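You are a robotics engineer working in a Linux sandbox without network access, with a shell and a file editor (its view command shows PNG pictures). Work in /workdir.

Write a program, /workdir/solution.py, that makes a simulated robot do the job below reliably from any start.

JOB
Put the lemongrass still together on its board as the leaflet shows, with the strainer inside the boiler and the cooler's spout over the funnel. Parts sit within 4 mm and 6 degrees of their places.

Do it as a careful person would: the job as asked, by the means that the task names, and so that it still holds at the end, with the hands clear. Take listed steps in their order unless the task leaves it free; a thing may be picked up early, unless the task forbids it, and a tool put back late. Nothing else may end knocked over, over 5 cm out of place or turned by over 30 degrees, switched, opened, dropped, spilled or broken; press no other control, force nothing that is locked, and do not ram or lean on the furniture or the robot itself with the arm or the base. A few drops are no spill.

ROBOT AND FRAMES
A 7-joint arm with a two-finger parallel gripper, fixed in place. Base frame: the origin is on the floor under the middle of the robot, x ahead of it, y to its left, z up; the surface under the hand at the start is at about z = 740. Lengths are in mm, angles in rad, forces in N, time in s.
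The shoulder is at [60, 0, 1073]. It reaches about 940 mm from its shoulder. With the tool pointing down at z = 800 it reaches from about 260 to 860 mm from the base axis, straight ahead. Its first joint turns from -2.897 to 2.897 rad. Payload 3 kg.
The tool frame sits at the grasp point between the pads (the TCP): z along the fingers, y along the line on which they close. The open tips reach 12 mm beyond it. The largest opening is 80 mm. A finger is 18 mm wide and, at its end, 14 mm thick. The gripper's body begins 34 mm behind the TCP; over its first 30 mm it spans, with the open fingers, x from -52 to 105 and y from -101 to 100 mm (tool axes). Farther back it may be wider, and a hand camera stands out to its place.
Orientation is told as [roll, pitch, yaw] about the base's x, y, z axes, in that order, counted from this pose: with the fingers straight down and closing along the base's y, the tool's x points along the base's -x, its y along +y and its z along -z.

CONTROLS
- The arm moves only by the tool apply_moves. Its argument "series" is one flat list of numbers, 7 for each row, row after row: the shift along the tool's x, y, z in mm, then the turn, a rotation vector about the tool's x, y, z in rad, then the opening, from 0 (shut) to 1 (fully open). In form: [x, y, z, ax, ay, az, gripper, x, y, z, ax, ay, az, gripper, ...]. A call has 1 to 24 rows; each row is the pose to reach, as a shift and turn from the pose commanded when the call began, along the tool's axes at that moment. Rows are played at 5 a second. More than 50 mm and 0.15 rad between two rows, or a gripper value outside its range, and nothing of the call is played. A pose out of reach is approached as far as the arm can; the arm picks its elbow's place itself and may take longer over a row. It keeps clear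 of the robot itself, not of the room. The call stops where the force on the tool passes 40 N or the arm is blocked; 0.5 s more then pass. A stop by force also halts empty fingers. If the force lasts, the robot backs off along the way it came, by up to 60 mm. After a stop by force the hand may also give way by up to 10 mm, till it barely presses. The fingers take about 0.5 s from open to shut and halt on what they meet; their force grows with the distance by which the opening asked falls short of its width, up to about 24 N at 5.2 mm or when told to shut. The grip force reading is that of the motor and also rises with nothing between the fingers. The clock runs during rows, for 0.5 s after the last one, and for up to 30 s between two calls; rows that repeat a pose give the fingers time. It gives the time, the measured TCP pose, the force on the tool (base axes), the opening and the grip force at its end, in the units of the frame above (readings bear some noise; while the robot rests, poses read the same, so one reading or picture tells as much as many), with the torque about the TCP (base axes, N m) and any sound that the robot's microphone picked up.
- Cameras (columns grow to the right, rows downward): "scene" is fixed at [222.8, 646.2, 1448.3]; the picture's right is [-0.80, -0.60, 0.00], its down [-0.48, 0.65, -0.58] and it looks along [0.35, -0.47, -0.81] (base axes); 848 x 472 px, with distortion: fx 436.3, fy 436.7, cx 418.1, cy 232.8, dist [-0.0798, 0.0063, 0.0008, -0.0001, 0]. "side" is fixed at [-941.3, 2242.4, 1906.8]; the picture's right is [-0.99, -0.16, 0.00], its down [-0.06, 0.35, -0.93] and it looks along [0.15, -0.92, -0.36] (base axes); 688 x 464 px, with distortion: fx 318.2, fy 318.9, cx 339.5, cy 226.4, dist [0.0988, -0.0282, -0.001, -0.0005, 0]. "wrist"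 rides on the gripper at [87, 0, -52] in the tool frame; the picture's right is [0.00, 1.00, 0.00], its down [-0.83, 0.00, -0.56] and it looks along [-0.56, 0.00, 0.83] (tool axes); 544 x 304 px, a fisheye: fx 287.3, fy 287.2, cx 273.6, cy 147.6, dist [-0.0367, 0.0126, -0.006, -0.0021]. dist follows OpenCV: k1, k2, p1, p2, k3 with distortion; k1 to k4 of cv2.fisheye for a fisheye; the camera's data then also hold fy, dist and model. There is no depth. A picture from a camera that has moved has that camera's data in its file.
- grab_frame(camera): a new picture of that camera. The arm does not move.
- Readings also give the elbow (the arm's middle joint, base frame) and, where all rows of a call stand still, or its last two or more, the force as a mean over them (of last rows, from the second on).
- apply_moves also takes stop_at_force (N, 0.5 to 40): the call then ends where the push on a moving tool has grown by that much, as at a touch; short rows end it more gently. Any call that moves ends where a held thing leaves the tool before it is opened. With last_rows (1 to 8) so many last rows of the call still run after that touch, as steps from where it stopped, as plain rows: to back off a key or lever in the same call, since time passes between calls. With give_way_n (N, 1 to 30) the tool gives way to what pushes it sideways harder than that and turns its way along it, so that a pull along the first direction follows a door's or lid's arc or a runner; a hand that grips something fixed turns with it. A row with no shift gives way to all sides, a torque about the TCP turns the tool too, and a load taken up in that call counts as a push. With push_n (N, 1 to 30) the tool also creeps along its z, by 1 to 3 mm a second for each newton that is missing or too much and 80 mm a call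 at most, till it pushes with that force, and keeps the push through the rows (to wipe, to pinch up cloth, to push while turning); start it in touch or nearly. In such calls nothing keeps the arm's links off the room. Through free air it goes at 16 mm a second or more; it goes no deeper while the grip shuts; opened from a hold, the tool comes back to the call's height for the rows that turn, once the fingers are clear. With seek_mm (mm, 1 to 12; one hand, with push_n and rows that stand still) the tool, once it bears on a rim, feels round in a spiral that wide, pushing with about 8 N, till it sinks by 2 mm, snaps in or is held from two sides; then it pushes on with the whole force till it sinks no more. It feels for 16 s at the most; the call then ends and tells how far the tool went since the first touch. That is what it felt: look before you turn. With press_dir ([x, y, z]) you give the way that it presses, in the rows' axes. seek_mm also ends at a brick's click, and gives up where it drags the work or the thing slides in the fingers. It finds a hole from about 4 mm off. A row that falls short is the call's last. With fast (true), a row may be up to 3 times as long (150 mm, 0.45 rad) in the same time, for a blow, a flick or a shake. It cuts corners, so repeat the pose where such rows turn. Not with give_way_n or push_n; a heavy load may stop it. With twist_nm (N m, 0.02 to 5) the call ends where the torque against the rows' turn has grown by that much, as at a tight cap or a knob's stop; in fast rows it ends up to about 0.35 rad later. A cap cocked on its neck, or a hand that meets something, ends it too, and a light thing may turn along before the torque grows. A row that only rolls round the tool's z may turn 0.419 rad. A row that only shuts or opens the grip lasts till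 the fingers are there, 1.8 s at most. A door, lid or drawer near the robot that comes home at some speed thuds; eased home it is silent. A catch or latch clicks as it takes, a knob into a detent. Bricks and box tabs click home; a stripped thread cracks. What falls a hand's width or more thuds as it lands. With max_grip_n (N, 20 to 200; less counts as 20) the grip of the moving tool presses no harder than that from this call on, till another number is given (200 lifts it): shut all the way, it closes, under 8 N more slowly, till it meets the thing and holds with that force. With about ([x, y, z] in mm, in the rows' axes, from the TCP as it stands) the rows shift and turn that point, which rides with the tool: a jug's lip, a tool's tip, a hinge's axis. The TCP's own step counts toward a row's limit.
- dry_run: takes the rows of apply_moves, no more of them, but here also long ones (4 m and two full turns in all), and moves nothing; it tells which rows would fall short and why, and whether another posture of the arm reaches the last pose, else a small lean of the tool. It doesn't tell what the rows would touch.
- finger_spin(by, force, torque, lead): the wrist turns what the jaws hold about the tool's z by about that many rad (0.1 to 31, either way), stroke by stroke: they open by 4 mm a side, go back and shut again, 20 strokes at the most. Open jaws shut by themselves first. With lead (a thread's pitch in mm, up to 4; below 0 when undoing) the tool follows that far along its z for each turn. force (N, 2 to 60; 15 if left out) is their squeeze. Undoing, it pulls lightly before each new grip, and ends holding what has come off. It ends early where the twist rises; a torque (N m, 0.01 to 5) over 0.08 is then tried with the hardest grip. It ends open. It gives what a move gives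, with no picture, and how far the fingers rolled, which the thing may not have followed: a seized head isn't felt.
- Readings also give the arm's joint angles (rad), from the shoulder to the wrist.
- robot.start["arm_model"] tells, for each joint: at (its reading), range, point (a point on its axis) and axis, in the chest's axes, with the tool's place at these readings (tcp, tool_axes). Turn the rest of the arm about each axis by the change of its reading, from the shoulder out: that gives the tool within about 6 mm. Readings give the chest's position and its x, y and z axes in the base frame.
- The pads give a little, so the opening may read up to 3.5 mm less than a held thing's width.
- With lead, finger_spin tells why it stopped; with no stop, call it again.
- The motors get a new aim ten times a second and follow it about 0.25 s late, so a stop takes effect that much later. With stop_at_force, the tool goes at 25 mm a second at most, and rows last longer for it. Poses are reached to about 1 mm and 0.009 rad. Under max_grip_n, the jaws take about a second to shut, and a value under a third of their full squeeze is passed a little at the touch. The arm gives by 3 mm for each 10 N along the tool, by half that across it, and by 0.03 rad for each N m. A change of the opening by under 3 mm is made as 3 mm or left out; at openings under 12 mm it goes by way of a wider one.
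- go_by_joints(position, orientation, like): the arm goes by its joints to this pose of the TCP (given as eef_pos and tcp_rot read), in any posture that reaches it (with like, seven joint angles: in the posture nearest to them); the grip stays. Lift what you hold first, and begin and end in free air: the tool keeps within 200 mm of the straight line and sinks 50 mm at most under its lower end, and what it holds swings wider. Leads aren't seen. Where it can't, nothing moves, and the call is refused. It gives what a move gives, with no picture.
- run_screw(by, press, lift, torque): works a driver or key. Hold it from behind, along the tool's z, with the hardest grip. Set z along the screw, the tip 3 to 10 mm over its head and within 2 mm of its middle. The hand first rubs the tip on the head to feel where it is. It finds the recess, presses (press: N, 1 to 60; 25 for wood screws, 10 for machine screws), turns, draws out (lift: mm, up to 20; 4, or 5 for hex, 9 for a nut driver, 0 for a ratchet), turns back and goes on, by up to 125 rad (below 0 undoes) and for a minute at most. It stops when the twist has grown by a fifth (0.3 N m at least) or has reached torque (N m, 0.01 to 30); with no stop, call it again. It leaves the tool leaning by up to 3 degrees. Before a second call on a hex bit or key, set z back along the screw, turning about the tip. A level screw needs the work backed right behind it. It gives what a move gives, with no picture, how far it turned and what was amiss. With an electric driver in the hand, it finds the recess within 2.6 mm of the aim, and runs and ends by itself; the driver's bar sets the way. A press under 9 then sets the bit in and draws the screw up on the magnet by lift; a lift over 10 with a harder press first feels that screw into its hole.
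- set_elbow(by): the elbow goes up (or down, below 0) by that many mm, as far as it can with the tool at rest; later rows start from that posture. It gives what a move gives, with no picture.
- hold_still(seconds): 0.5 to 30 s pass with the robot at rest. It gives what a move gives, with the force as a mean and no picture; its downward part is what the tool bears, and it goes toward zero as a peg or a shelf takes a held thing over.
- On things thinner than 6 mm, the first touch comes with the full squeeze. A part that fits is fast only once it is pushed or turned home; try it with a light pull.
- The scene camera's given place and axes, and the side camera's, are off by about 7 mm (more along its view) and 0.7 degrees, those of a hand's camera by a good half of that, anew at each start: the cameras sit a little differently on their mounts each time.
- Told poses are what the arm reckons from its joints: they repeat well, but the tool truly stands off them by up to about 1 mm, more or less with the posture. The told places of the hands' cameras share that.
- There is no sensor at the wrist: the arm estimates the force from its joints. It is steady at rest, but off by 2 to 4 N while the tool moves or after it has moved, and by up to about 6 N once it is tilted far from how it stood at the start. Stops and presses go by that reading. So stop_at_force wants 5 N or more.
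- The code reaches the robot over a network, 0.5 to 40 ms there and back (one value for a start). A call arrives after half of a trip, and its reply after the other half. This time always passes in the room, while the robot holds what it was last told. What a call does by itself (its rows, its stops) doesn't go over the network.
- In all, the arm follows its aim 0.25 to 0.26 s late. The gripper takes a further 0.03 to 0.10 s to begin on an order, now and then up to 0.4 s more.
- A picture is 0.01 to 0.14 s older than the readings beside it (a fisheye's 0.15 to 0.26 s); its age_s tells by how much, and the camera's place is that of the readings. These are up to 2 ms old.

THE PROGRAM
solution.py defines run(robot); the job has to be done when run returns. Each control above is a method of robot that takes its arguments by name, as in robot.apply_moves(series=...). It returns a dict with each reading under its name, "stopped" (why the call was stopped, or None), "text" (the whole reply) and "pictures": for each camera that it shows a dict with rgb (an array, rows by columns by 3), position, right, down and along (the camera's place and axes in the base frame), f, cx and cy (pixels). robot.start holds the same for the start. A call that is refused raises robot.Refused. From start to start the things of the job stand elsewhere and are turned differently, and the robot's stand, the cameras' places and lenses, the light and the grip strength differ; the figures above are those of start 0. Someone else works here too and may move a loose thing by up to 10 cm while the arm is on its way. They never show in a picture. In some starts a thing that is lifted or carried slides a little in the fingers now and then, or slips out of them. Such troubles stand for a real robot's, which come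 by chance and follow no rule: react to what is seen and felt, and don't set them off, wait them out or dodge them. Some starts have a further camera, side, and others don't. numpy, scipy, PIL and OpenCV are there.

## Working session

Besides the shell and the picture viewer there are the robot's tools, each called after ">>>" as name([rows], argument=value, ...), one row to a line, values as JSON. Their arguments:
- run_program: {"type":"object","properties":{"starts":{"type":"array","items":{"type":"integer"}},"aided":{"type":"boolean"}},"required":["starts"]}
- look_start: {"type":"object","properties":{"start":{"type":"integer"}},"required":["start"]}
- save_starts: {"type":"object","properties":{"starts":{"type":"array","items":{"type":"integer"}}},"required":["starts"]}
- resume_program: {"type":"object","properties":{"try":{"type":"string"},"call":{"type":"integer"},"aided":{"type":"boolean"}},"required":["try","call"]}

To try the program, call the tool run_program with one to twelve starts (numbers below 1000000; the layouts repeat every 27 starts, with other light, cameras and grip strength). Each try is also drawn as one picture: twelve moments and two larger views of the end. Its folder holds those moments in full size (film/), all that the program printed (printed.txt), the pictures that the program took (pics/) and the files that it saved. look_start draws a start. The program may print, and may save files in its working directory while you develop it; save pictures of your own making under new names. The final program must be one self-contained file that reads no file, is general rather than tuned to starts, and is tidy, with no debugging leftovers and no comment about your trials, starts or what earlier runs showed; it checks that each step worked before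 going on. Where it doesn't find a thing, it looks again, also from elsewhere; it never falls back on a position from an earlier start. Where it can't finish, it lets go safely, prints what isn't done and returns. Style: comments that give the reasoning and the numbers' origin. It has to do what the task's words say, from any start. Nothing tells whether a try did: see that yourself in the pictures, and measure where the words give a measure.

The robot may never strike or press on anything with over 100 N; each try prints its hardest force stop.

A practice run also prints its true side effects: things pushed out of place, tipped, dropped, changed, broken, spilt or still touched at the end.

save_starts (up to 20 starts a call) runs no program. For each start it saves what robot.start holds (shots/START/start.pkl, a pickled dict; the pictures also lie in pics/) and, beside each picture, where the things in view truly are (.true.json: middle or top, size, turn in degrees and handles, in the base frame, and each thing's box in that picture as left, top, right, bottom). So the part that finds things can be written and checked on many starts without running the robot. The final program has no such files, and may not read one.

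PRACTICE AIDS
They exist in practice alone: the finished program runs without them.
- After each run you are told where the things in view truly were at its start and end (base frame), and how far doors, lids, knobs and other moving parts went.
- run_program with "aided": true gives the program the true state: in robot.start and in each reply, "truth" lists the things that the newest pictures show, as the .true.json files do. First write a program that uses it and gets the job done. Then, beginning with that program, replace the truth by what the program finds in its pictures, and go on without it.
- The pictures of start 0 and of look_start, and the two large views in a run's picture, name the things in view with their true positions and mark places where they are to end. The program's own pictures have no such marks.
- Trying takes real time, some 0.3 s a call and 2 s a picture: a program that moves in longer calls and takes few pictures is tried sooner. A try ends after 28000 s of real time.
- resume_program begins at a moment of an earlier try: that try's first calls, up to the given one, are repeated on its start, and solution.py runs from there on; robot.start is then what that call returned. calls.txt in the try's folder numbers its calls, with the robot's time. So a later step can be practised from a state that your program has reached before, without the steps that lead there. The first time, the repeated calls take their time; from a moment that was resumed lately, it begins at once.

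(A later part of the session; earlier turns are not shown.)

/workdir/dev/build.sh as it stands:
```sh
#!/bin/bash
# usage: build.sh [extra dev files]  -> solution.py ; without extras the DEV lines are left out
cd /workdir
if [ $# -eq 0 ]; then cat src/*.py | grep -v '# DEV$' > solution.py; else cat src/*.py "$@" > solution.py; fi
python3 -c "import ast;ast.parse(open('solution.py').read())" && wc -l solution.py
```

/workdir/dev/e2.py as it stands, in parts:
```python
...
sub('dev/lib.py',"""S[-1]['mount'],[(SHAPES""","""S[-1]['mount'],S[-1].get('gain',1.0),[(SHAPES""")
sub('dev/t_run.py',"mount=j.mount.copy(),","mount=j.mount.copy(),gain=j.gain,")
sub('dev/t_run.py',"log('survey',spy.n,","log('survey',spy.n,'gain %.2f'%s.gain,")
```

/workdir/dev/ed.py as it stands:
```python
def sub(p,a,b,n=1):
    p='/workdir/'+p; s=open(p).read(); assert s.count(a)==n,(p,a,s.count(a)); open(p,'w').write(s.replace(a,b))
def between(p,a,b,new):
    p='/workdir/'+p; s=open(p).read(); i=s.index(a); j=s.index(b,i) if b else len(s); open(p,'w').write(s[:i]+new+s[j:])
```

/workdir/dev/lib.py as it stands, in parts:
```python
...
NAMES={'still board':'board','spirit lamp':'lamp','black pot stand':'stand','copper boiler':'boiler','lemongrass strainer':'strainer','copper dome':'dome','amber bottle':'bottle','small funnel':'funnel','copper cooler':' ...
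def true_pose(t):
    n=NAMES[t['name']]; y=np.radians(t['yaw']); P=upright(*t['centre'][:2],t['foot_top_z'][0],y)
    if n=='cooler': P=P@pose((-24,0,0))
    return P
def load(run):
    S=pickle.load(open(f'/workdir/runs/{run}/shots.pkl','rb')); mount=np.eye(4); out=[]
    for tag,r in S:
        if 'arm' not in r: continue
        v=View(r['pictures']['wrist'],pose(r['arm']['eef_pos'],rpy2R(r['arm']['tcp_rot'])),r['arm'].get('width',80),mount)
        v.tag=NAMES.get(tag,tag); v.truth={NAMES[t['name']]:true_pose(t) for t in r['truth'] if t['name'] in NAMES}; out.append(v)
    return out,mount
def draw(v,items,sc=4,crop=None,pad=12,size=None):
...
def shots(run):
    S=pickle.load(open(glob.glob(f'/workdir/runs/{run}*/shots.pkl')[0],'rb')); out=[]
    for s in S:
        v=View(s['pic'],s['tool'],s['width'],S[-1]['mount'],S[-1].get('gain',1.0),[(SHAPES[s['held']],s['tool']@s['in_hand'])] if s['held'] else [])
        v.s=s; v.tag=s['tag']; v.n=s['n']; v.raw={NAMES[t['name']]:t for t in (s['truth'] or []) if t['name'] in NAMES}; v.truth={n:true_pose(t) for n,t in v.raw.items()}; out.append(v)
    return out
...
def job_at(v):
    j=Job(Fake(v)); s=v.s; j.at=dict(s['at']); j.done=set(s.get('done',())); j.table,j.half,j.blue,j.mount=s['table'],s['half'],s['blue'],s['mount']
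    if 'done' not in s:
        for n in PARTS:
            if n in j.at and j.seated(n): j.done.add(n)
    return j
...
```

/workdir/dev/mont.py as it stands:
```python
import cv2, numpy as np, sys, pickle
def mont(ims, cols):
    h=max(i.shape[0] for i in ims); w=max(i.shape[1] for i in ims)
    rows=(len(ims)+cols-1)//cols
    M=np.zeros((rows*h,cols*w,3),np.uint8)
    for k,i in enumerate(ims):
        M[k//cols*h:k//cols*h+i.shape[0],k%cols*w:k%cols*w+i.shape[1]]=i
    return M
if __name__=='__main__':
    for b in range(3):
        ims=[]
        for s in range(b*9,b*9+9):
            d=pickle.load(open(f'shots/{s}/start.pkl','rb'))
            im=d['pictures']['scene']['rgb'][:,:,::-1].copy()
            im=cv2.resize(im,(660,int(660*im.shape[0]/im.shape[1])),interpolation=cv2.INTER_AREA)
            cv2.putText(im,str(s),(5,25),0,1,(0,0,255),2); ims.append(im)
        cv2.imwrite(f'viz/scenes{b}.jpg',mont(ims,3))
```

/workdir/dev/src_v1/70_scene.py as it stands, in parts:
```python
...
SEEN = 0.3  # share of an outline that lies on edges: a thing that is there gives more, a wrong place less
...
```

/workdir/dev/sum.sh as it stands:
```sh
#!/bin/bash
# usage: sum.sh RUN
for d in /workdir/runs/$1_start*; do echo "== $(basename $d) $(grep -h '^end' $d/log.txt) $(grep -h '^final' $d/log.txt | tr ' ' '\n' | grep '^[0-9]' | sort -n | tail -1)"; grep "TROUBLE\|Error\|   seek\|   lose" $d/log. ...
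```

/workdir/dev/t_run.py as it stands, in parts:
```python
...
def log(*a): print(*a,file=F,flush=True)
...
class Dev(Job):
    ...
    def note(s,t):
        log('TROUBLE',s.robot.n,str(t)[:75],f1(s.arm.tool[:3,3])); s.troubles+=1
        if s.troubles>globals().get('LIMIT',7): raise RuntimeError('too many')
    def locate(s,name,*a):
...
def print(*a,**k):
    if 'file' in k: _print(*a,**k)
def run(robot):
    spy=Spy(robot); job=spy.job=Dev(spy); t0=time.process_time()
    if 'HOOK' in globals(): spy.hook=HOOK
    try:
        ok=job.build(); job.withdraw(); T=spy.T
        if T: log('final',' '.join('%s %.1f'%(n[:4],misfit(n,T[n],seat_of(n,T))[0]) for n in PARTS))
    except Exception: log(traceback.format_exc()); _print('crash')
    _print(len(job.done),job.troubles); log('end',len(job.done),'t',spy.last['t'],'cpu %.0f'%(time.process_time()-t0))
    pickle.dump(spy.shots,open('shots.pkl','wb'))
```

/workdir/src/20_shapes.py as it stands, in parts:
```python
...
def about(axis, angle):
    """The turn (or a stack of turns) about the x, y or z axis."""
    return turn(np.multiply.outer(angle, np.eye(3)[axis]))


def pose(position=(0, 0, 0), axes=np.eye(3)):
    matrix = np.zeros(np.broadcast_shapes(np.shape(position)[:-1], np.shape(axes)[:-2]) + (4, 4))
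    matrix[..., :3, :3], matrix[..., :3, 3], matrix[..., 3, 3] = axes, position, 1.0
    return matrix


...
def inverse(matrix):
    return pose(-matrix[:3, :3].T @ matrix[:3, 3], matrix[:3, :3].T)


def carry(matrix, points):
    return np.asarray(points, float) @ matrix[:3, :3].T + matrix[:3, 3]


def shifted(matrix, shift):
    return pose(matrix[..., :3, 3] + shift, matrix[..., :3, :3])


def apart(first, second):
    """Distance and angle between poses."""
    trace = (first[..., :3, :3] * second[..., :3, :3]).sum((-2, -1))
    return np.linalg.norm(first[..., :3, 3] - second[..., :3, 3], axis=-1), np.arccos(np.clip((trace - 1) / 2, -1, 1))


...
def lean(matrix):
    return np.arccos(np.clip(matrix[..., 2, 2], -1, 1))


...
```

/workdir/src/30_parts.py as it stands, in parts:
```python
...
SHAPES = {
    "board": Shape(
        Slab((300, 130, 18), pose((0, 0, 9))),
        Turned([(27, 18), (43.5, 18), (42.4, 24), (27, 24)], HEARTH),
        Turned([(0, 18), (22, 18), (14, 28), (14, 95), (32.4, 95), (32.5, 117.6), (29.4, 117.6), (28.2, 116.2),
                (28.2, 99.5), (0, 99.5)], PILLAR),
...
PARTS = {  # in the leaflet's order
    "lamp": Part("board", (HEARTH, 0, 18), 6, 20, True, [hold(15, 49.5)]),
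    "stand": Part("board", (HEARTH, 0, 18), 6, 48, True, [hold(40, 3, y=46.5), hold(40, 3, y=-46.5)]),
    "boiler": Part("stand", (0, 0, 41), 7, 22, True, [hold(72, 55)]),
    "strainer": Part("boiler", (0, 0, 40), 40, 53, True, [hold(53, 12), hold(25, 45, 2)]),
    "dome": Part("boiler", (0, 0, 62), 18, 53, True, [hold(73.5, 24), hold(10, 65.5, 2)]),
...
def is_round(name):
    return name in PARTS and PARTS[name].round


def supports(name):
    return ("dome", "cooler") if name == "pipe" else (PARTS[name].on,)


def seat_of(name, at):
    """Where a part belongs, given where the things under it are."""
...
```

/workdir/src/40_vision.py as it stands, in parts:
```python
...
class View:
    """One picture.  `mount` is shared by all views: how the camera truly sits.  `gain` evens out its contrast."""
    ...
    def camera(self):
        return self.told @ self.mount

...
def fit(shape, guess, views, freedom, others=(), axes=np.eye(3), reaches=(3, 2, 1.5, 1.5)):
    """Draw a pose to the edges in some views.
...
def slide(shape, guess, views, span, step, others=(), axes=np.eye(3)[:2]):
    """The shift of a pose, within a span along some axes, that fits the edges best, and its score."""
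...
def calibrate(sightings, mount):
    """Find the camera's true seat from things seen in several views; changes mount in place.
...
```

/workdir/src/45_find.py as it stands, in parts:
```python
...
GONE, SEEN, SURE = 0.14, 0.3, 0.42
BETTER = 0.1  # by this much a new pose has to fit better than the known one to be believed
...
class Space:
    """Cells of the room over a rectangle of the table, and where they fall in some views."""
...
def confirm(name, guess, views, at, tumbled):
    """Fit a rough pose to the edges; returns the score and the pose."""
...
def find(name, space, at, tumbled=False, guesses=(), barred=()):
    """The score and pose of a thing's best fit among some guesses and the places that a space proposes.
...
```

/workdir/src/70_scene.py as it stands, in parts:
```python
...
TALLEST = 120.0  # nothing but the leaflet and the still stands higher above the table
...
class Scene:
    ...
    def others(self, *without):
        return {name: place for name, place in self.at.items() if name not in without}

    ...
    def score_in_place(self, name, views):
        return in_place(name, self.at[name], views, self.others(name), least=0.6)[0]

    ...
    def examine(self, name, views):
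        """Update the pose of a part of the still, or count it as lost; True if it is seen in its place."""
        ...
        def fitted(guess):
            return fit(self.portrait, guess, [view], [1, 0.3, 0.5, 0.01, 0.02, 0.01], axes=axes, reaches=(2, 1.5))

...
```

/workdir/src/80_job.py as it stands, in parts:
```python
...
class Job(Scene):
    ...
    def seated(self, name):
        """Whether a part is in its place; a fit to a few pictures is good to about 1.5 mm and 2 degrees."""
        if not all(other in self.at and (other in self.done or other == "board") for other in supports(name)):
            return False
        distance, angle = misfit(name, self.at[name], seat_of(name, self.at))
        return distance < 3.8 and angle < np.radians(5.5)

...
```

```bash
cd /workdir/dev; cat > e3.py <<'EOF'
from ed import *
p='src/70_scene.py'
between(p,'''        best = max(best + 1.5 * BETTER, SEEN)
        # A swing''','''        view.load = [(SHAPES[self.held], tool @ self.in_hand)]''','''        # A swing ends, at the latest, with the part's middle under the pads.
        sink, _, aside = (carry(place, self.portrait.middle) - tool[:3, 3]) @ axes
        swings = np.linspace(0, np.arctan2(aside, sink), 30)[1:] if abs(aside) > 12 else []
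        # Each search: a swing, how far down its middle lies, its span and step, its axes, and the score that it needs.
        searches = [(0.0, 14, 16, 0.25, [0], SEEN), (0.0, 3, 12, 0.5, [0, 2], SURE)]  # the second for a hand that has turned
        searches += [(swing, 14, 16, 0.25, [0], SURE + BETTER) for swing in swings]
        best += 1.5 * BETTER
        for swing, sunk, span, step, along, least in searches:
            guess = shifted(tool @ pose(axes=about(1, swing)) @ inverse(tool) @ place, sunk * down)
            moved, score = fitted(slide(self.portrait, guess, [view], span, step, axes=axes.T[along])[0])
            if score > max(best, least):
                self.in_hand, best = inverse(tool) @ moved, score
                self.score = best  # DEV
            if best > SURE + BETTER:
                break
''')
EOF
python3 e3.py; time python3 t_hands2.py h1.pkl h0.pkl | head -30; cd ..; sed -n '/^thermometer call/,$p' runs/028_start40/log.txt | grep -v "^      " | cut -c1-150 | head -14;  sed -n '/^bottle call/,$p' runs/028_start40/log.txt | grep -v "^      " | cut -c1-150 | head -9
```

```text
220 1.29 8 0
('022_start12', 'cooler', 349) 0.41 [-0.9 -1.2 -2.1] -> 0.47 [-0.1 -1.  -0.3] 0
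('028_start43', 'thermometer', 298) 0.16 [ 1.1 -0.9  1.3] -> 0.51 [-0.5 -0.4  1.6] 60
('028_start43', 'thermometer', 696) 0.14 [-1.2  3.4  3.6] -> 0.83 [0.5 0.4 1.9] 80
('028_start43', 'thermometer', 699) 0.13 [-1.5  3.4  3.5] -> 0.88 [0.3 0.4 1.9] 80
('028_start43', 'thermometer', 701) 0.12 [-1.6  3.7  3.6] -> 0.85 [0.1 0.4 1.7] 80
thermometer call 257 t 492.9 cost 3.4 lean 20 pitch 20 width 36
   locate 262 thermometer True 0.50 moved (-1.7 1.3 0.0) err (-2.3 2.5 0.2) tilt 0/0
   locate 264 thermometer True 0.56 moved (-0.4 0.5 0.0) err (-2.7 3.0 0.2) tilt 0/0
   hand 270  0.65 slid (-0.1 -0.1 -0.2) (0.0 -0.1 0.1) err (-2.9 3.2 1.3) tilt 0/2 w 35.4
   hand 274  0.53 slid (0.1 0.0 -0.2) (0.1 0.0 0.0) err (-2.1 3.6 1.0) tilt 0/2 w 35.4
   locate 274 pipe True 0.83 moved (-0.8 -0.8 -0.0) err (-1.8 0.0 0.2) yaw 0.9 tilt 0/0
   hand 277  0.50 slid (0.1 -0.1 0.0) (0.1 0.1 0.0) err (-1.9 3.4 1.6) tilt 0/2 w 35.4
   lower 10.4
   locate 279 pipe True 0.82 moved (0.1 0.9 0.0) err (-1.7 0.9 0.2) yaw -0.5 tilt 0/0
   lower -0.0
   locate 286 thermometer False 0.23 moved (0.0 0.0 0.0) mid (513.2 322.4 991.2) true (515.0 323.0 991.0) tilt 0/9
   lose 286 thermometer mid (513.2 322.4 991.2) true (515.0 323.0 991.0) tilt 0/9
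TROUBLE 286 the thermometer did not stay where it was put (526.4 299.5 1073.9)
   locate 310 board True 0.65 moved (0.5 -0.2 0.0) err (-1.2 1.2 0.2) yaw -0.1 tilt 0/0
bottle call 146 t 290.0 cost 4.0 lean 20 pitch 20 width 19
   locate 148 bottle True 0.67 moved (-0.9 -0.3 -0.0) err (-1.6 0.8 0.3) tilt 0/0
   locate 150 bottle True 0.73 moved (-1.6 0.1 0.0) err (-3.2 0.9 0.3) tilt 0/0
   hand 156  0.73 slid (0.1 -0.1 -0.0) (-0.1 -0.1 0.0) err (-3.4 1.2 0.6) tilt 0/0 w 17.8
   hand 159  0.49 slid (-0.1 -0.1 -0.3) (0.0 -0.1 0.1) err (-2.5 2.1 0.4) tilt 0/0 w 17.8
   locate 159 board True 0.37 moved (-2.9 -0.1 0.0) err (-2.8 0.7 0.2) yaw 0.2 tilt 0/0
   lower 0.1
   locate 166 bottle True 0.52 moved (0.9 -0.3 -0.0) err (-1.4 0.5 0.2) tilt 0/0
   rel (111.7 0.0 18.0) yaw 68
real	0m25.171s
user	0m24.987s
sys	0m2.634s
```

```bash
cd /workdir/dev; cat > t_mount.py <<'EOF'
from lib import *
D=pickle.load(open('gain.pkl','rb')); GP=pickle.load(open('gainP.pkl','rb')); out={}
for name,mount,blue,S in D:
    if int(sys.argv[1])!=len(out)%2: out[name]=None; continue
    m=mount.copy(); gain=float(np.clip(60/GP[name][0],1,3)); sight=[]
    for s in S:
        v=View(s['pic'],s['tool'],s['width'],m,gain)
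        T={NAMES[t['name']]:true_pose(t) for t in s['truth'] if t['name'] in NAMES and t['tilt']<1}; T.pop('leaflet',None)
        for n,p in T.items():
            if np.linalg.norm(p[:3,3]-v.camera[:3,3])<400 and n not in('cooler','pipe','block'): sight.append([SHAPES[n],p,[v],[(SHAPES[o],q) for o,q in T.items()],[.4,.4,.3,0,0,0.005*(n=='board')]])
    calibrate(sight,m); d=inverse(mount)@m
    out[name]=m
    print(name[:3],name[9:],mount[:3,3].round(1),'true-est',d[:3,3].round(1),np.degrees(Rotation.from_matrix(d[:3,:3]).as_rotvec()).round(2),flush=True)
pickle.dump({k:v for k,v in out.items() if v is not None},open(f'mount{sys.argv[1]}.pkl','wb'))
EOF
time (python3 t_mount.py 0 > m0.txt & python3 t_mount.py 1 > m1.txt; wait); sort m0.txt m1.txt
```

```text
022 0 [-1.3  4.9  0.6] true-est [-0.6 -0.  -0.1] [0.05 0.01 0.06]
022 11 [2.2 0.4 6.7] true-est [-0.7  0.  -0.3] [0.03 0.06 0.11]
022 12 [ 2.8  0.1 -1.8] true-est [-0.1 -1.4 -0.1] [-0.2  -0.    0.01]
022 13 [ 1.1 -1.3  3.6] true-est [ 0.2 -1.  -0.2] [-0.12  0.   -0.03]
022 14 [-2.9  0.1 -3.1] true-est [-0.6 -0.2  0.2] [-0.03  0.09  0.04]
022 3 [-1.5 -1.8 -3.4] true-est [-1.1 -0.1  0.2] [0.05 0.17 0.1 ]
022 7 [-2.3  2.1 -1.6] true-est [-0.3 -0.  -0. ] [-0.   -0.01 -0.04]
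022 9 [ 0.6 -1.1 -2.9] true-est [-0.6 -0.4 -0. ] [-0.02  0.01  0.02]
025 15 [-1.2 -0.5 -3.3] true-est [-0.2 -0.  -0. ] [-0.05 -0.01 -0.02]
025 18 [-1.3 -0.4  4.8] true-est [ 0.1  0.6 -0.5] [ 0.17 -0.12  0.01]
025 20 [-2.2 -0.7 -3.1] true-est [-0.4 -0.   0.2] [0.01 0.04 0.05]
025 21 [-2.   1.5 -4.4] true-est [-0.  -0.5  0.1] [-0.1  -0.05  0.11]
025 22 [-1.5  0.6  0.6] true-est [-0.3  0.1  0.4] [ 0.02 -0.1  -0.01]
025 24 [ 0.2 -1.9  4.8] true-est [ 0.2 -0.7 -0.3] [-0.11 -0.1  -0.04]
025 25 [-1.2 -0.8  2.8] true-est [-0.6 -0.3 -0.5] [0.01 0.07 0.12]
025 26 [3.2 1.9 4. ] true-est [-0.1 -0.2 -0.1] [ 0.03 -0.05 -0.07]
025 9 [ 0.2 -1.5 -2.5] true-est [-0.3 -0.4 -0.5] [-0.06  0.02 -0.07]
026 18 [-1.4 -0.5  4.8] true-est [ 0.   1.  -0.1] [ 0.16  0.07 -0.02]
026 20 [-2.3 -0.6 -3.1] true-est [-0.3 -0.4 -0.2] [-0.03  0.01  0.12]
026 25 [-1.1 -1.   2.9] true-est [-0.6 -0.2 -0.7] [0.09 0.05 0.11]
026 9 [ 0.1 -1.5 -2.7] true-est [-0.  -0.2 -0.1] [-0.    0.02 -0.03]
028 40 [-3.   2.4  7.3] true-est [-0.6 -1.1 -0.5] [-0.09  0.03  0.04]
028 41 [ 3.1  3.9 -3.9] true-est [-0.5 -0.4 -0.1] [-0.02  0.06 -0.  ]
028 42 [ 1.7  0.7 -5.8] true-est [-1.1 -0.2 -0.3] [-0.05  0.12  0.01]
028 43 [ 2.1 -1.2  8.4] true-est [-0.4  0.1  0. ] [-0.01  0.   -0.04]
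028 44 [-0.2  2.7 -0.7] true-est [-0.6 -0.9  0.2] [-0.09  0.09 -0.04]
028 45 [ 0.8 -3.7 -5.8] true-est [-0.3 -0.1  0.2] [ 0.05  0.02 -0.14]
028 46 [-2.3 -0.  -6.4] true-est [0.3 0.4 0.4] [ 0.03 -0.    0.04]
028 47 [0.1 1.3 1.1] true-est [-0.2  0.  -0.1] [ 0.03 -0.    0.08]
028 48 [-2.   0.9  2.7] true-est [-0.4  0.5 -0.4] [0.1  0.05 0.05]
real	3m33.369s
user	6m56.096s
sys	0m4.939s
```

```bash
cd /workdir/dev; python3 - <<'EOF'
from lib import *
V=shots('028_start40'); ims=[]
for nn,n in((150,'bottle'),(264,'thermometer')):
    k=[i for i,v in enumerate(V) if v.n==nn][0]; v=V[k]
    est=V[k+1].s['at'].get(n); 
    if est is None: est=V[k+1].tool@V[k+2].s['in_hand']
    print(nn,v.raw[n],v.camera[:3,3].round(0),v.camera[:3,2].round(2),(est-v.truth[n])[:3,3].round(1), v.truth['board'][:3,3] if 'board' in v.truth else '')
    for p in (est,v.truth[n]):
        ims.append(cv2.resize(draw(v,[(SHAPES[n],p,[])],size=400,pad=25),(400,400)))
cv2.imwrite('/workdir/viz/a.jpg',np.hstack(ims))
EOF
```

```text
150 {'name': 'amber bottle', 'centre': [605.0, 79.0, 769.0], 'size': [40.0, 40.0, 58.0], 'yaw': 23.0, 'tilt': 0, 'foot_top_z': [740.0, 798.0]} [713.  52. 871.] [-0.78  0.21 -0.59] [-3.1  1.1  0.3] [559. 276. 740.]
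264 {'name': 'thermometer', 'centre': [763.0, 222.0, 756.0], 'size': [36.0, 36.0, 33.0], 'yaw': 86.0, 'tilt': 0, 'foot_top_z': [740.0, 773.0]} [818. 130. 838.] [-0.4   0.7  -0.59] [-2.9  2.9  0.2] [559. 276. 740.]
```

View /workdir/viz/a.jpg

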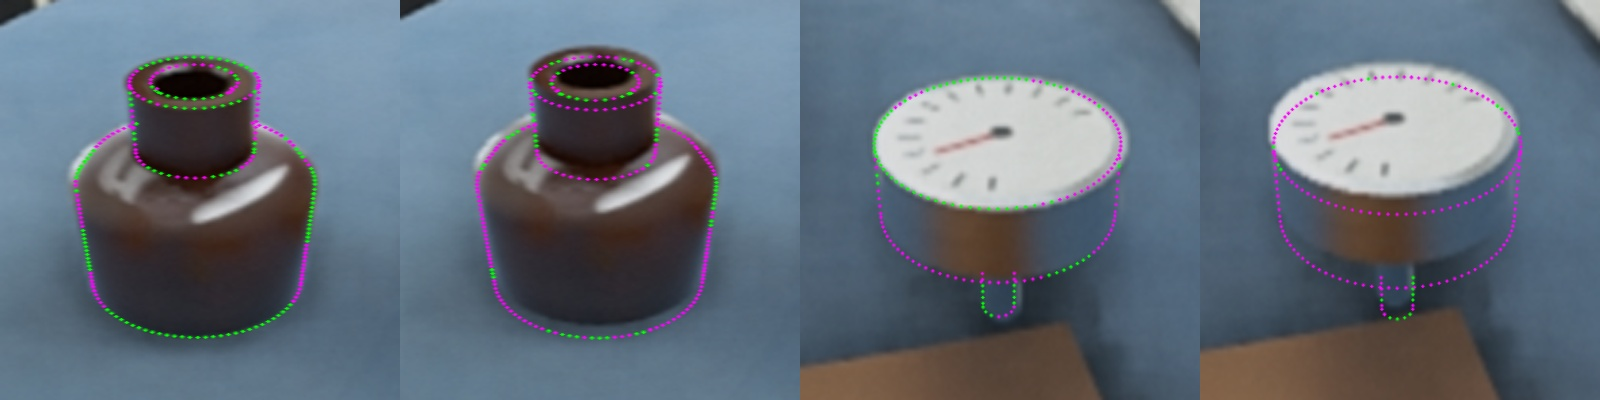

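```bash
cd /workdir/dev; cat > t_loc.py <<'EOF'
from lib import *
out=[]
for r in sorted(glob.glob('/workdir/runs/0[2-9]*_start*')):
    if os.path.basename(r)[:3] not in('025','026','028'): continue
    S=pickle.load(open(r+'/shots.pkl','rb')); name=os.path.basename(r)
    def tr(s,n): return next((t for t in s['truth'] or [] if NAMES.get(t['name'])==n),None)
    def small(s): return {k:s[k] for k in('pic','tool','width','at','held','in_hand','n')}
    for i in range(3,len(S)-2):
        if S[i]['held'] and not S[i-1]['held']:
            n=S[i]['held']; t=tr(S[i-2],n)
            if t and t['tilt']<2 and n in S[i-3]['at']: out.append(('take',name,S[-1]['mount'],n,[small(s) for s in S[i-3:i-1]],true_pose(t)))
            if S[i+1]['held']:
                for o in supports(n):
                    t=tr(S[i+1],o)
                    if t and o in S[i+1]['at'] and np.linalg.norm((S[i+1]['tool']@S[i+1]['in_hand']-seat_of(n,S[i+1]['at']))[:2,3])<10: out.append(('seat',name,S[-1]['mount'],o,[small(S[i+1])],true_pose(t)))
pickle.dump(out,open('loc.pkl','wb')); print(len(out))
EOF
python3 t_loc.py; cat > t_loc2.py <<'EOF'
from lib import *
L=pickle.load(open('loc.pkl','rb')); GP=pickle.load(open('gainP.pkl','rb'))
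opts=[(1,0),(1,0.4),(1,0.7),(1,1),(1.5,1),(0.5,0.7)]
R=collections.defaultdict(list)
for kind,name,mount,n,S,T in L[int(sys.argv[1])::2]:
    gain=float(np.clip(60/GP[name][0],1,3)); at=S[0]['at']; others=[(SHAPES[o],at[o]) for o in at if o!=n]
    V=[View(s['pic'],s['tool'],s['width'],mount,gain,[(SHAPES[s['held']],s['tool']@s['in_hand'])] if s['held'] else []) for s in S]
    if apart(at[n],T)[0]>8: continue
    row=[np.linalg.norm((at[n]-T)[:2,3])]
    for sxy,sz in opts:
        p=at[n]
        for v in V:
            q,sc=fit(SHAPES[n],p,[v],[sxy,sxy,sz,0,0,0 if is_round(n) else 0.02],others); q[2,3]=p[2,3]; p=q
        row.append(np.linalg.norm((p-T)[:2,3]))
    R[kind,np.pi-lean(V[0].tool)>0.15].append(row)
pickle.dump(dict(R),open(f'locr{sys.argv[1]}.pkl','wb'))
EOF
time (python3 t_loc2.py 0 & python3 t_loc2.py 1; wait); python3 - <<'EOF'
import pickle,numpy as np
A,B=(pickle.load(open(f'/workdir/dev/locr{i}.pkl','rb')) for i in(0,1))
print('prior, (1,0),(1,0.4),(1,0.7),(1,1),(1.5,1),(0.5,0.7)')
for k in A:
    r=np.array(A[k]+B[k]); print(k,len(r),'mean',r.mean(0).round(2),'p95',np.percentile(r,95,axis=0).round(1),'max',r.max(0).round(1))
EOF
```

```text
458
prior, (1,0),(1,0.4),(1,0.7),(1,1),(1.5,1),(0.5,0.7)
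('take', np.False_) 160 mean [0.95 1.02 1.02 1.02 1.03 1.04 1.  ] p95 [1.8 2.  2.  2.  2.  2.  2. ] max [2.2 2.9 3.  3.  3.1 3.1 2.9]
('take', np.True_) 62 mean [1.16 1.3  1.37 1.45 1.48 1.5  1.31] p95 [1.9 2.9 2.9 2.9 3.1 3.2 2.5] max [5.5 6.3 6.2 6.2 6.2 6.3 6. ]
('seat', np.True_) 72 mean [0.91 0.98 0.98 0.99 1.01 1.05 0.92] p95 [1.8 2.1 2.  2.  2.  2.1 1.8] max [2.4 2.9 2.6 2.5 2.5 2.6 2.3]
('seat', np.False_) 163 mean [1.02 1.05 1.05 1.06 1.07 1.09 1.04] p95 [2.1 2.  2.  2.  2.  2.1 1.9] max [2.9 2.5 2.5 2.5 2.5 2.5 2.5]
real	0m53.916s
user	1m44.364s
sys	0m0.383s
```

```bash
cd /workdir; for d in runs/02[2568]_*; do awk -v r=$(basename $d) '/ call [0-9]+ t .* cost/ && !/^ /{n=$1; l=$9} /^   lower/{ if($2>2.5||$2<-2.5) printf "%s %s lean%s %s\n", r,n,l,$2}' $d/log.txt; done | awk '{k=$1" "$2" "$3; c[k]=c[k]" "$4} END{for(k in c) print k, c[k]}' | sort | cut -c1-90; echo; grep -h "thermometer did not stay" runs/02[2568]_*/log.txt | wc -l; grep -B7 "thermometer did not stay" runs/02[2568]_*/log.txt | grep "lose\|lower" | cut -c6-130
```

```text
022_start0 lamp lean0  3.4 4.7 4.4
022_start12 bottle lean20  4.2
022_start3 bottle lean20  3.6
022_start3 pipe lean15  9.5
025_start18 pipe lean0  8.5
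025_start25 bottle lean20  5.8
025_start25 pipe lean25  10.5 9.2 8.4 8.8 8.4 8.0 8.4 7.0
026_start20 cooler lean0  19.9 20.0 20.0 20.1 20.0 20.0 20.4 20.4 20.9 20.8 20.9 22.1 22.3
026_start9 bottle lean9  5.7
028_start40 thermometer lean20  10.4
028_start43 thermometer lean10  15.5 15.7 15.6 15.5 18.1 18.0 6.3 7.5 6.6 6.3 6.0 6.8 6.1 

6
026_start18/log.txt-   lower 0.4
026_start18/log.txt-   lose 305 thermometer mid (671.5 353.5 991.1) true (670.0 352.0 991.0) tilt 0/9
028_start40/log.txt-   lower 10.4
028_start40/log.txt-   lower -0.0
028_start40/log.txt-   lose 286 thermometer mid (513.2 322.4 991.2) true (515.0 323.0 991.0) tilt 0/9
028_start43/log.txt-   lower 1.8
028_start43/log.txt-   lose 305 thermometer err (-1.3 0.2 0.0) tilt 0/1
028_start43/log.txt-   lower 1.6
028_start43/log.txt-   lose 767 thermometer mid (312.4 474.3 758.7) true (313.0 475.0 758.0) tilt 93/90
028_start47/log.txt-   lower 0.1
028_start47/log.txt-   lose 289 thermometer mid (303.0 478.8 990.9) true (302.0 479.0 991.0) tilt 0/10
```

```bash
cd /workdir/dev; cat > t_th.py <<'EOF'
from lib import *
GP=pickle.load(open('gainP.pkl','rb'))
for r in sorted(glob.glob('/workdir/runs/02[68]_start*')):
    name=os.path.basename(r); V=shots(name); groups=[]; 
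    for v in V: v.gain=float(np.clip(60/GP[name][0],1,3))
    for i,v in enumerate(V):
        if v.tag=='inspect' and V[i-1].tag!='inspect' and i+4<len(V):
            k=i
            while k<len(V) and V[k].tag=='inspect': k+=1
            groups.append(V[i:i+5])
    for G in groups:
        t=[v.raw['thermometer'] for v in G if 'thermometer' in v.raw]
        if not t or t[0]['centre'][2]<950: continue
        j=job_at(G[0]); n='thermometer'; j.at[n]=G[0].s['at'].get(n,G[0].s['lost'].get(n)); p=j.at[n]
        s0=j.score_in_place(n,G); s1,q=confirm(n,p,G,j.others(n),True); ok=j.examine(n,G)
        print(name,'true tilt',t[0]['tilt'],'in place %.2f free %.2f tilt %.1f'%(s0,s1,np.degrees(lean(q))),ok,n in j.at and j.seated(n))
EOF
python3 t_th.py
```

```text
026_start18 true tilt 9 in place 0.41 free 0.76 tilt 8.6 True False
026_start18 true tilt 0 in place 0.75 free 0.81 tilt 1.9 True True
026_start20 true tilt 0 in place 0.50 free 0.82 tilt 0.9 True True
026_start25 true tilt 0 in place 0.38 free 0.64 tilt 1.9 True True
026_start9 true tilt 0 in place 0.61 free 0.77 tilt 1.0 True True
028_start40 true tilt 9 in place 0.18 free 0.66 tilt 7.6 True False
028_start40 true tilt 0 in place 0.65 free 0.77 tilt 0.9 True True
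028_start42 true tilt 0 in place 0.36 free 0.61 tilt 0.6 True True
028_start44 true tilt 0 in place 0.43 free 0.62 tilt 1.1 True True
028_start45 true tilt 0 in place 0.44 free 0.58 tilt 2.2 True True
028_start46 true tilt 0 in place 0.56 free 0.79 tilt 2.5 True True
028_start47 true tilt 10 in place 0.42 free 0.74 tilt 8.9 True False
028_start47 true tilt 0 in place 0.66 free 0.77 tilt 1.8 True True
028_start48 true tilt 0 in place 0.68 free 0.77 tilt 2.1 True True
```

```bash
cd /workdir/dev; cat > t_s41.py <<'EOF'
from lib import *
V=shots('028_start41')
for g in (1.0,1.85):
    W=[View(v.s['pic'],v.tool,v.s['width'],v.mount,g) for v in V if 122<v.n<=159]; v=[v for v in V if v.n==152][0]; j=job_at(v); last=v.s['lost']['stand']
    space=Space(W[:10],j.blue,j.table,j.half,TALLEST)
    sc,p=find('stand',space,j.at,True,[last,seat_of('stand',j.at)]); print(g,sc,(p-last)[:3,3].round(1),lean(p), confirm('stand',last,W[:10],j.at,True)[0],confirm('stand',last,W[10:],j.at,True)[0])
EOF
python3 t_s41.py
```

```text
1.0 0.33399978 [ 0.4 -0.2 47.5] 3.1391148442250962 0.29149067 0.26880887
1.85 0.5523946 [ 0.3 -0.2 47.5] 3.1393758690732656 0.52015185 0.49882933
```

```bash
cd /workdir/dev; python3 - <<'EOF'
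from ed import *
sub('dev/t_run.py',"for n in PARTS))\n    except","for n in PARTS)); log('tilts',*(spy.raw[n]['tilt'] for n in PARTS))\n    except")
sub('dev/t_run.py',"globals().get('LIMIT',7)","globals().get('LIMIT',12)")
sub('dev/sum.sh',"| sort -n | tail -1)\"","| sort -n | tail -1) tilt $(grep -h '^tilts' $d/log.txt | tr ' ' '\\n' | sort -n | tail -1) $(grep -ho 'gain [0-9.]*' $d/log.txt)\"")
EOF
cd ..; dev/build.sh dev/t_run.py
```

```text
2001 solution.py
```

>>> run_program(starts=[41,43,49,50,51,52,53,54,55,56], aided=true)

```text
start 41: the program did not end by itself; ended at 510 s after 257 calls; force stops 0; side effects: still pipe is still touched; picture: runs/029_start41/film.png
truly, at the start (base frame, mm): still board middle [494.0, 315.0, 799.0], turned 139.0 degrees; spirit lamp middle [383.0, 226.0, 758.0], turned -51.0 degrees; black pot stand middle [73.0, 589.0, 764.0], turned 129.0 degrees; copper boiler middle [232.0, 445.0, 780.0], turned -52.0 degrees; lemongrass strainer middle [419.0, 623.0, 771.0], turned -161.0 degrees; copper dome middle [283.0, 654.0, 781.0], turned 124.0 degrees; amber bottle middle [662.0, -19.0, 769.0], turned -174.0 degrees; small funnel middle [465.0, 143.0, 758.0], turned -12.0 degrees; copper cooler middle [586.0, 68.0, 791.0], turned 41.0 degrees; copper pipe middle [699.0, 360.0, 769.0], turned 153.0 degrees; thermometer middle [838.0, 223.0, 756.0], turned -115.0 degrees; leaflet middle [783.0, 511.0, 873.0], turned -51.0 degrees; drilled block middle [732.0, 166.0, 748.0], turned -45.0 degrees
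truly, at the end (base frame, mm): still board middle [494.0, 315.0, 799.0], turned 139.0 degrees; black pot stand middle [557.0, 259.0, 782.0], turned 102.0 degrees; copper boiler middle [557.0, 259.0, 839.0], turned -48.0 degrees; copper dome middle [557.0, 259.0, 902.0], turned 128.0 degrees; amber bottle middle [409.0, 389.0, 787.0], turned 19.0 degrees; small funnel middle [410.0, 389.0, 819.0], turned -143.0 degrees; copper cooler middle [446.0, 358.0, 891.0], turned 139.0 degrees; copper pipe middle [700.0, 361.0, 769.0], turned 152.0 degrees; thermometer middle [838.0, 223.0, 756.0], turned -115.0 degrees; leaflet middle [783.0, 511.0, 873.0], turned -51.0 degrees; drilled block middle [732.0, 166.0, 748.0], turned -45.0 degrees

start 43: the program ran to its end; ended at 788 s after 399 calls; force stops 0; side effects: none; picture: runs/029_start43/film.png
truly, at the start (base frame, mm): still board middle [557.0, 339.0, 799.0], turned -47.0 degrees; spirit lamp middle [201.0, 550.0, 758.0], turned -19.0 degrees; black pot stand middle [251.0, 439.0, 764.0], turned 129.0 degrees; copper boiler middle [391.0, 500.0, 780.0], turned 124.0 degrees; lemongrass strainer middle [191.0, 651.0, 771.0], turned -41.0 degrees; copper dome middle [409.0, 675.0, 781.0], turned 61.0 degrees; amber bottle middle [755.0, -18.0, 769.0], turned -12.0 degrees; small funnel middle [453.0, 254.0, 758.0], turned -11.0 degrees; copper cooler middle [653.0, 66.0, 791.0], turned -75.0 degrees; copper pipe middle [673.0, 432.0, 769.0], turned -25.0 degrees; thermometer middle [503.0, 172.0, 756.0], turned -128.0 degrees
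truly, at the end (base frame, mm): still board middle [557.0, 339.0, 799.0], turned -47.0 degrees; black pot stand middle [499.0, 400.0, 782.0], turned 113.0 degrees; copper boiler middle [498.0, 401.0, 839.0], turned 122.0 degrees; copper dome middle [499.0, 401.0, 902.0], turned 60.0 degrees; amber bottle middle [633.0, 258.0, 787.0], turned 98.0 degrees; small funnel middle [633.0, 258.0, 819.0], turned 48.0 degrees; copper cooler middle [600.0, 293.0, 891.0], turned -47.0 degrees; copper pipe middle [542.0, 356.0, 958.0], turned -47.0 degrees; thermometer middle [513.0, 386.0, 991.0], turned -131.0 degrees; leaflet middle [717.0, 651.0, 873.0], turned -37.0 degrees
10 1

start 49: the program ran to its end; ended at 637 s after 316 calls; force stops 0; side effects: none; picture: runs/029_start49/film.png
truly, at the start (base frame, mm): still board middle [716.0, -143.0, 799.0], turned 3.0 degrees; spirit lamp middle [807.0, 115.0, 758.0], turned -116.0 degrees; black pot stand middle [676.0, 302.0, 764.0], turned -59.0 degrees; copper boiler middle [639.0, 125.0, 780.0], turned -97.0 degrees; lemongrass strainer middle [895.0, 208.0, 771.0], turned -58.0 degrees; copper dome middle [806.0, 9.0, 781.0], turned 77.0 degrees; amber bottle middle [501.0, -130.0, 769.0], turned 99.0 degrees; small funnel middle [654.0, -355.0, 762.0], turned -84.0 degrees; copper cooler middle [546.0, -468.0, 791.0], turned -144.0 degrees; copper pipe middle [824.0, -391.0, 769.0], turned -91.0 degrees; thermometer middle [567.0, -272.0, 756.0], turned -147.0 degrees
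truly, at the end (base frame, mm): still board middle [716.0, -143.0, 799.0], turned 3.0 degrees; black pot stand middle [632.0, -148.0, 782.0], turned -131.0 degrees; copper boiler middle [632.0, -147.0, 839.0], turned -94.0 degrees; copper dome middle [633.0, -148.0, 902.0], turned 80.0 degrees; amber bottle middle [829.0, -137.0, 787.0], turned -59.0 degrees; small funnel middle [830.0, -137.0, 819.0], turned 168.0 degrees; copper cooler middle [780.0, -139.0, 891.0], turned 4.0 degrees; copper pipe middle [695.0, -144.0, 958.0], turned 4.0 degrees; thermometer middle [654.0, -147.0, 991.0], turned -145.0 degrees; leaflet middle [993.0, -142.0, 873.0], turned -89.0 degrees; drilled block middle [693.0, -391.0, 748.0], turned -84.0 degrees
10 0

start 50: the program ran to its end; ended at 539 s after 293 calls; force stops 0; side effects: none; picture: runs/029_start50/film.png
truly, at the start (base frame, mm): still board middle [608.0, 135.0, 799.0], turned -85.0 degrees; spirit lamp middle [495.0, 416.0, 758.0], turned 146.0 degrees; black pot stand middle [440.0, 219.0, 764.0], turned 134.0 degrees; copper boiler middle [651.0, 378.0, 780.0], turned 78.0 degrees; lemongrass strainer middle [391.0, 503.0, 771.0], turned 25.0 degrees; copper dome middle [506.0, 579.0, 781.0], turned -29.0 degrees; amber bottle middle [422.0, 96.0, 769.0], turned 46.0 degrees; small funnel middle [760.0, -112.0, 758.0], turned -65.0 degrees; copper cooler middle [453.0, -251.0, 791.0], turned -144.0 degrees; copper pipe middle [460.0, -119.0, 769.0], turned -60.0 degrees; thermometer middle [774.0, -180.0, 756.0], turned 41.0 degrees; drilled block middle [635.0, -150.0, 748.0], turned -90.0 degrees
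truly, at the end (base frame, mm): still board middle [608.0, 135.0, 799.0], turned -85.0 degrees; black pot stand middle [600.0, 220.0, 782.0], turned 139.0 degrees; copper boiler middle [600.0, 221.0, 839.0], turned 83.0 degrees; copper dome middle [600.0, 221.0, 902.0], turned -24.0 degrees; amber bottle middle [618.0, 23.0, 787.0], turned 22.0 degrees; small funnel middle [618.0, 24.0, 819.0], turned -89.0 degrees; copper cooler middle [613.0, 71.0, 891.0], turned -85.0 degrees; copper pipe middle [606.0, 157.0, 958.0], turned -86.0 degrees; thermometer middle [602.0, 199.0, 991.0], turned 46.0 degrees; leaflet middle [926.0, 94.0, 873.0], turned -89.0 degrees
10 0

start 51: the program ran to its end; ended at 840 s after 402 calls; force stops 0; side effects: none; picture: runs/029_start51/film.png
truly, at the start (base frame, mm): still board middle [517.0, 308.0, 799.0], turned 152.0 degrees; spirit lamp middle [430.0, 593.0, 758.0], turned -66.0 degrees; black pot stand middle [241.0, 566.0, 764.0], turned 150.0 degrees; copper boiler middle [566.0, 535.0, 780.0], turned -147.0 degrees; lemongrass strainer middle [356.0, 667.0, 771.0], turned 142.0 degrees; copper dome middle [481.0, 712.0, 781.0], turned -88.0 degrees; amber bottle middle [663.0, 135.0, 769.0], turned -54.0 degrees; small funnel middle [646.0, 393.0, 758.0], turned -16.0 degrees; copper cooler middle [804.0, 27.0, 791.0], turned 37.0 degrees; copper pipe middle [770.0, 420.0, 769.0], turned -17.0 degrees; thermometer middle [751.0, 306.0, 756.0], turned -71.0 degrees
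truly, at the end (base frame, mm): still board middle [517.0, 308.0, 799.0], turned 152.0 degrees; black pot stand middle [592.0, 268.0, 782.0], turned 137.0 degrees; copper boiler middle [593.0, 268.0, 839.0], turned -146.0 degrees; copper dome middle [594.0, 267.0, 902.0], turned -139.0 degrees; amber bottle middle [420.0, 360.0, 787.0], turned 109.0 degrees; small funnel middle [420.0, 360.0, 819.0], turned 107.0 degrees; copper cooler middle [461.0, 337.0, 891.0], turned 152.0 degrees; copper pipe middle [537.0, 297.0, 958.0], turned 152.0 degrees; thermometer middle [573.0, 278.0, 991.0], turned -40.0 degrees
10 2

start 52: the program ran to its end; ended at 734 s after 362 calls; force stops 0; side effects: none; picture: runs/029_start52/film.png
truly, at the start (base frame, mm): still board middle [570.0, 220.0, 799.0], turned -41.0 degrees; spirit lamp middle [456.0, 128.0, 758.0], turned -64.0 degrees; black pot stand middle [238.0, 476.0, 764.0], turned -32.0 degrees; copper boiler middle [378.0, 378.0, 780.0], turned 60.0 degrees; lemongrass strainer middle [390.0, 643.0, 771.0], turned -7.0 degrees; copper dome middle [488.0, 558.0, 781.0], turned -23.0 degrees; amber bottle middle [544.0, 37.0, 769.0], turned -37.0 degrees; small funnel middle [721.0, 323.0, 758.0], turned -21.0 degrees; copper cooler middle [813.0, -133.0, 791.0], turned 0.0 degrees; copper pipe middle [892.0, 107.0, 773.0], turned -14.0 degrees; thermometer middle [627.0, -49.0, 756.0], turned -166.0 degrees
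truly, at the end (base frame, mm): still board middle [570.0, 220.0, 799.0], turned -41.0 degrees; spirit lamp middle [507.0, 277.0, 776.0], turned -75.0 degrees; black pot stand middle [507.0, 277.0, 782.0], turned -27.0 degrees; copper boiler middle [507.0, 278.0, 839.0], turned 64.0 degrees; lemongrass strainer middle [507.0, 278.0, 870.0], turned -2.0 degrees; copper dome middle [507.0, 278.0, 902.0], turned -19.0 degrees; amber bottle middle [655.0, 148.0, 787.0], turned -28.0 degrees; small funnel middle [656.0, 148.0, 819.0], turned 72.0 degrees; copper cooler middle [618.0, 179.0, 891.0], turned -42.0 degrees; copper pipe middle [554.0, 236.0, 958.0], turned -41.0 degrees; thermometer middle [523.0, 263.0, 991.0], turned -170.0 degrees; leaflet middle [873.0, 394.0, 873.0], turned -46.0 degrees
10 1

start 53: the program ran to its end; ended at 1205 s after 543 calls; force stops 0; side effects: none; picture: runs/029_start53/film.png
truly, at the start (base frame, mm): still board middle [451.0, 244.0, 799.0], turned -147.0 degrees; spirit lamp middle [282.0, 331.0, 758.0], turned 3.0 degrees; black pot stand middle [102.0, 557.0, 764.0], turned 102.0 degrees; copper boiler middle [219.0, 454.0, 780.0], turned 50.0 degrees; lemongrass strainer middle [416.0, 717.0, 771.0], turned 104.0 degrees; copper dome middle [422.0, 460.0, 781.0], turned -131.0 degrees; amber bottle middle [576.0, 172.0, 769.0], turned 139.0 degrees; small funnel middle [755.0, 290.0, 758.0], turned 164.0 degrees; copper cooler middle [616.0, -71.0, 791.0], turned 24.0 degrees; copper pipe middle [758.0, 139.0, 773.0], turned -48.0 degrees; thermometer middle [538.0, 109.0, 756.0], turned 12.0 degrees; leaflet middle [613.0, 518.0, 873.0], turned -42.0 degrees; drilled block middle [728.0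, 112.0, 748.0], turned -48.0 degrees
truly, at the end (base frame, mm): still board middle [451.0, 244.0, 799.0], turned -147.0 degrees; black pot stand middle [521.0, 291.0, 782.0], turned 104.0 degrees; copper boiler middle [522.0, 290.0, 839.0], turned 53.0 degrees; copper dome middle [522.0, 291.0, 902.0], turned -128.0 degrees; amber bottle middle [357.0, 183.0, 787.0], turned 66.0 degrees; small funnel middle [356.0, 184.0, 819.0], turned -118.0 degrees; copper cooler middle [398.0, 209.0, 891.0], turned -146.0 degrees; copper pipe middle [469.0, 256.0, 958.0], turned -146.0 degrees; thermometer middle [503.0, 279.0, 991.0], turned 12.0 degrees
10 2

start 54: the program ran to its end; ended at 597 s after 300 calls; force stops 0; side effects: none; picture: runs/029_start54/film.png
truly, at the start (base frame, mm): still board middle [653.0, 249.0, 799.0], turned -31.0 degrees; spirit lamp middle [590.0, 92.0, 758.0], turned 11.0 degrees; black pot stand middle [267.0, 380.0, 764.0], turned 24.0 degrees; copper boiler middle [446.0, 410.0, 780.0], turned -34.0 degrees; lemongrass strainer middle [561.0, 537.0, 771.0], turned 27.0 degrees; copper dome middle [349.0, 515.0, 781.0], turned 166.0 degrees; amber bottle middle [409.0, 167.0, 769.0], turned 70.0 degrees; small funnel middle [789.0, -179.0, 758.0], turned -13.0 degrees; copper cooler middle [639.0, -4.0, 791.0], turned -168.0 degrees; copper pipe middle [851.0, 59.0, 773.0], turned -40.0 degrees; thermometer middle [921.0, 107.0, 756.0], turned -102.0 degrees
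truly, at the end (base frame, mm): still board middle [653.0, 249.0, 799.0], turned -31.0 degrees; spirit lamp middle [581.0, 292.0, 776.0], turned 11.0 degrees; black pot stand middle [581.0, 293.0, 782.0], turned 23.0 degrees; copper boiler middle [581.0, 293.0, 839.0], turned -33.0 degrees; lemongrass strainer middle [581.0, 293.0, 870.0], turned 27.0 degrees; copper dome middle [581.0, 293.0, 902.0], turned 165.0 degrees; amber bottle middle [748.0, 193.0, 787.0], turned 10.0 degrees; small funnel middle [748.0, 193.0, 819.0], turned -164.0 degrees; copper cooler middle [708.0, 217.0, 891.0], turned -31.0 degrees; copper pipe middle [634.0, 261.0, 958.0], turned -31.0 degrees; thermometer middle [600.0, 283.0, 991.0], turned -134.0 degrees; leaflet middle [934.0, 344.0, 873.0], turned -48.0 degrees
10 0

start 55: the program ran to its end; ended at 728 s after 364 calls; force stops 0; side effects: none; picture: runs/029_start55/film.png
truly, at the start (base frame, mm): still board middle [621.0, 244.0, 799.0], turned -121.0 degrees; spirit lamp middle [372.0, 233.0, 758.0], turned -63.0 degrees; black pot stand middle [302.0, 337.0, 764.0], turned 102.0 degrees; copper boiler middle [452.0, 416.0, 780.0], turned 21.0 degrees; lemongrass strainer middle [218.0, 566.0, 771.0], turned -130.0 degrees; copper dome middle [499.0, 642.0, 781.0], turned -93.0 degrees; amber bottle middle [723.0, 36.0, 769.0], turned 168.0 degrees; small funnel middle [901.0, 231.0, 758.0], turned -153.0 degrees; copper cooler middle [832.0, -111.0, 791.0], turned -55.0 degrees; copper pipe middle [889.0, 97.0, 773.0], turned -48.0 degrees; thermometer middle [771.0, 184.0, 756.0], turned 74.0 degrees
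truly, at the end (base frame, mm): still board middle [621.0, 244.0, 799.0], turned -121.0 degrees; black pot stand middle [664.0, 316.0, 782.0], turned 111.0 degrees; copper boiler middle [663.0, 317.0, 839.0], turned 20.0 degrees; copper dome middle [663.0, 316.0, 902.0], turned -94.0 degrees; amber bottle middle [563.0, 147.0, 787.0], turned 167.0 degrees; small funnel middle [563.0, 148.0, 819.0], turned -155.0 degrees; copper cooler middle [587.0, 188.0, 891.0], turned -122.0 degrees; copper pipe middle [631.0, 262.0, 958.0], turned -120.0 degrees; thermometer middle [652.0, 298.0, 991.0], turned 73.0 degrees; leaflet middle [804.0, 518.0, 873.0], turned -42.0 degrees
10 1

start 56: the program ran to its end; ended at 911 s after 434 calls; force stops 0; side effects: none; picture: runs/029_start56/film.png
truly, at the start (base frame, mm): still board middle [640.0, 287.0, 799.0], turned -44.0 degrees; spirit lamp middle [416.0, 249.0, 758.0], turned 9.0 degrees; black pot stand middle [300.0, 525.0, 764.0], turned 22.0 degrees; copper boiler middle [509.0, 533.0, 780.0], turned -42.0 degrees; lemongrass strainer middle [689.0, 419.0, 771.0], turned -124.0 degrees; copper dome middle [369.0, 406.0, 781.0], turned -139.0 degrees; amber bottle middle [493.0, 201.0, 769.0], turned -21.0 degrees; small funnel middle [607.0, 47.0, 758.0], turned 36.0 degrees; copper cooler middle [733.0, -38.0, 791.0], turned -20.0 degrees; copper pipe middle [912.0, 235.0, 769.0], turned -33.0 degrees; thermometer middle [874.0, -72.0, 756.0], turned 146.0 degrees
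truly, at the end (base frame, mm): still board middle [640.0, 287.0, 799.0], turned -44.0 degrees; spirit lamp middle [579.0, 345.0, 776.0], turned -5.0 degrees; black pot stand middle [580.0, 346.0, 782.0], turned 24.0 degrees; copper boiler middle [580.0, 345.0, 839.0], turned -41.0 degrees; lemongrass strainer middle [581.0, 345.0, 870.0], turned -123.0 degrees; copper dome middle [579.0, 346.0, 902.0], turned -138.0 degrees; amber bottle middle [721.0, 208.0, 787.0], turned -19.0 degrees; small funnel middle [721.0, 209.0, 819.0], turned 105.0 degrees; copper cooler middle [685.0, 242.0, 891.0], turned -44.0 degrees; copper pipe middle [624.0, 302.0, 958.0], turned -45.0 degrees; thermometer middle [595.0, 331.0, 991.0], turned 146.0 degrees; leaflet middle [875.0, 492.0, 873.0], turned -44.0 degrees
10 2
```

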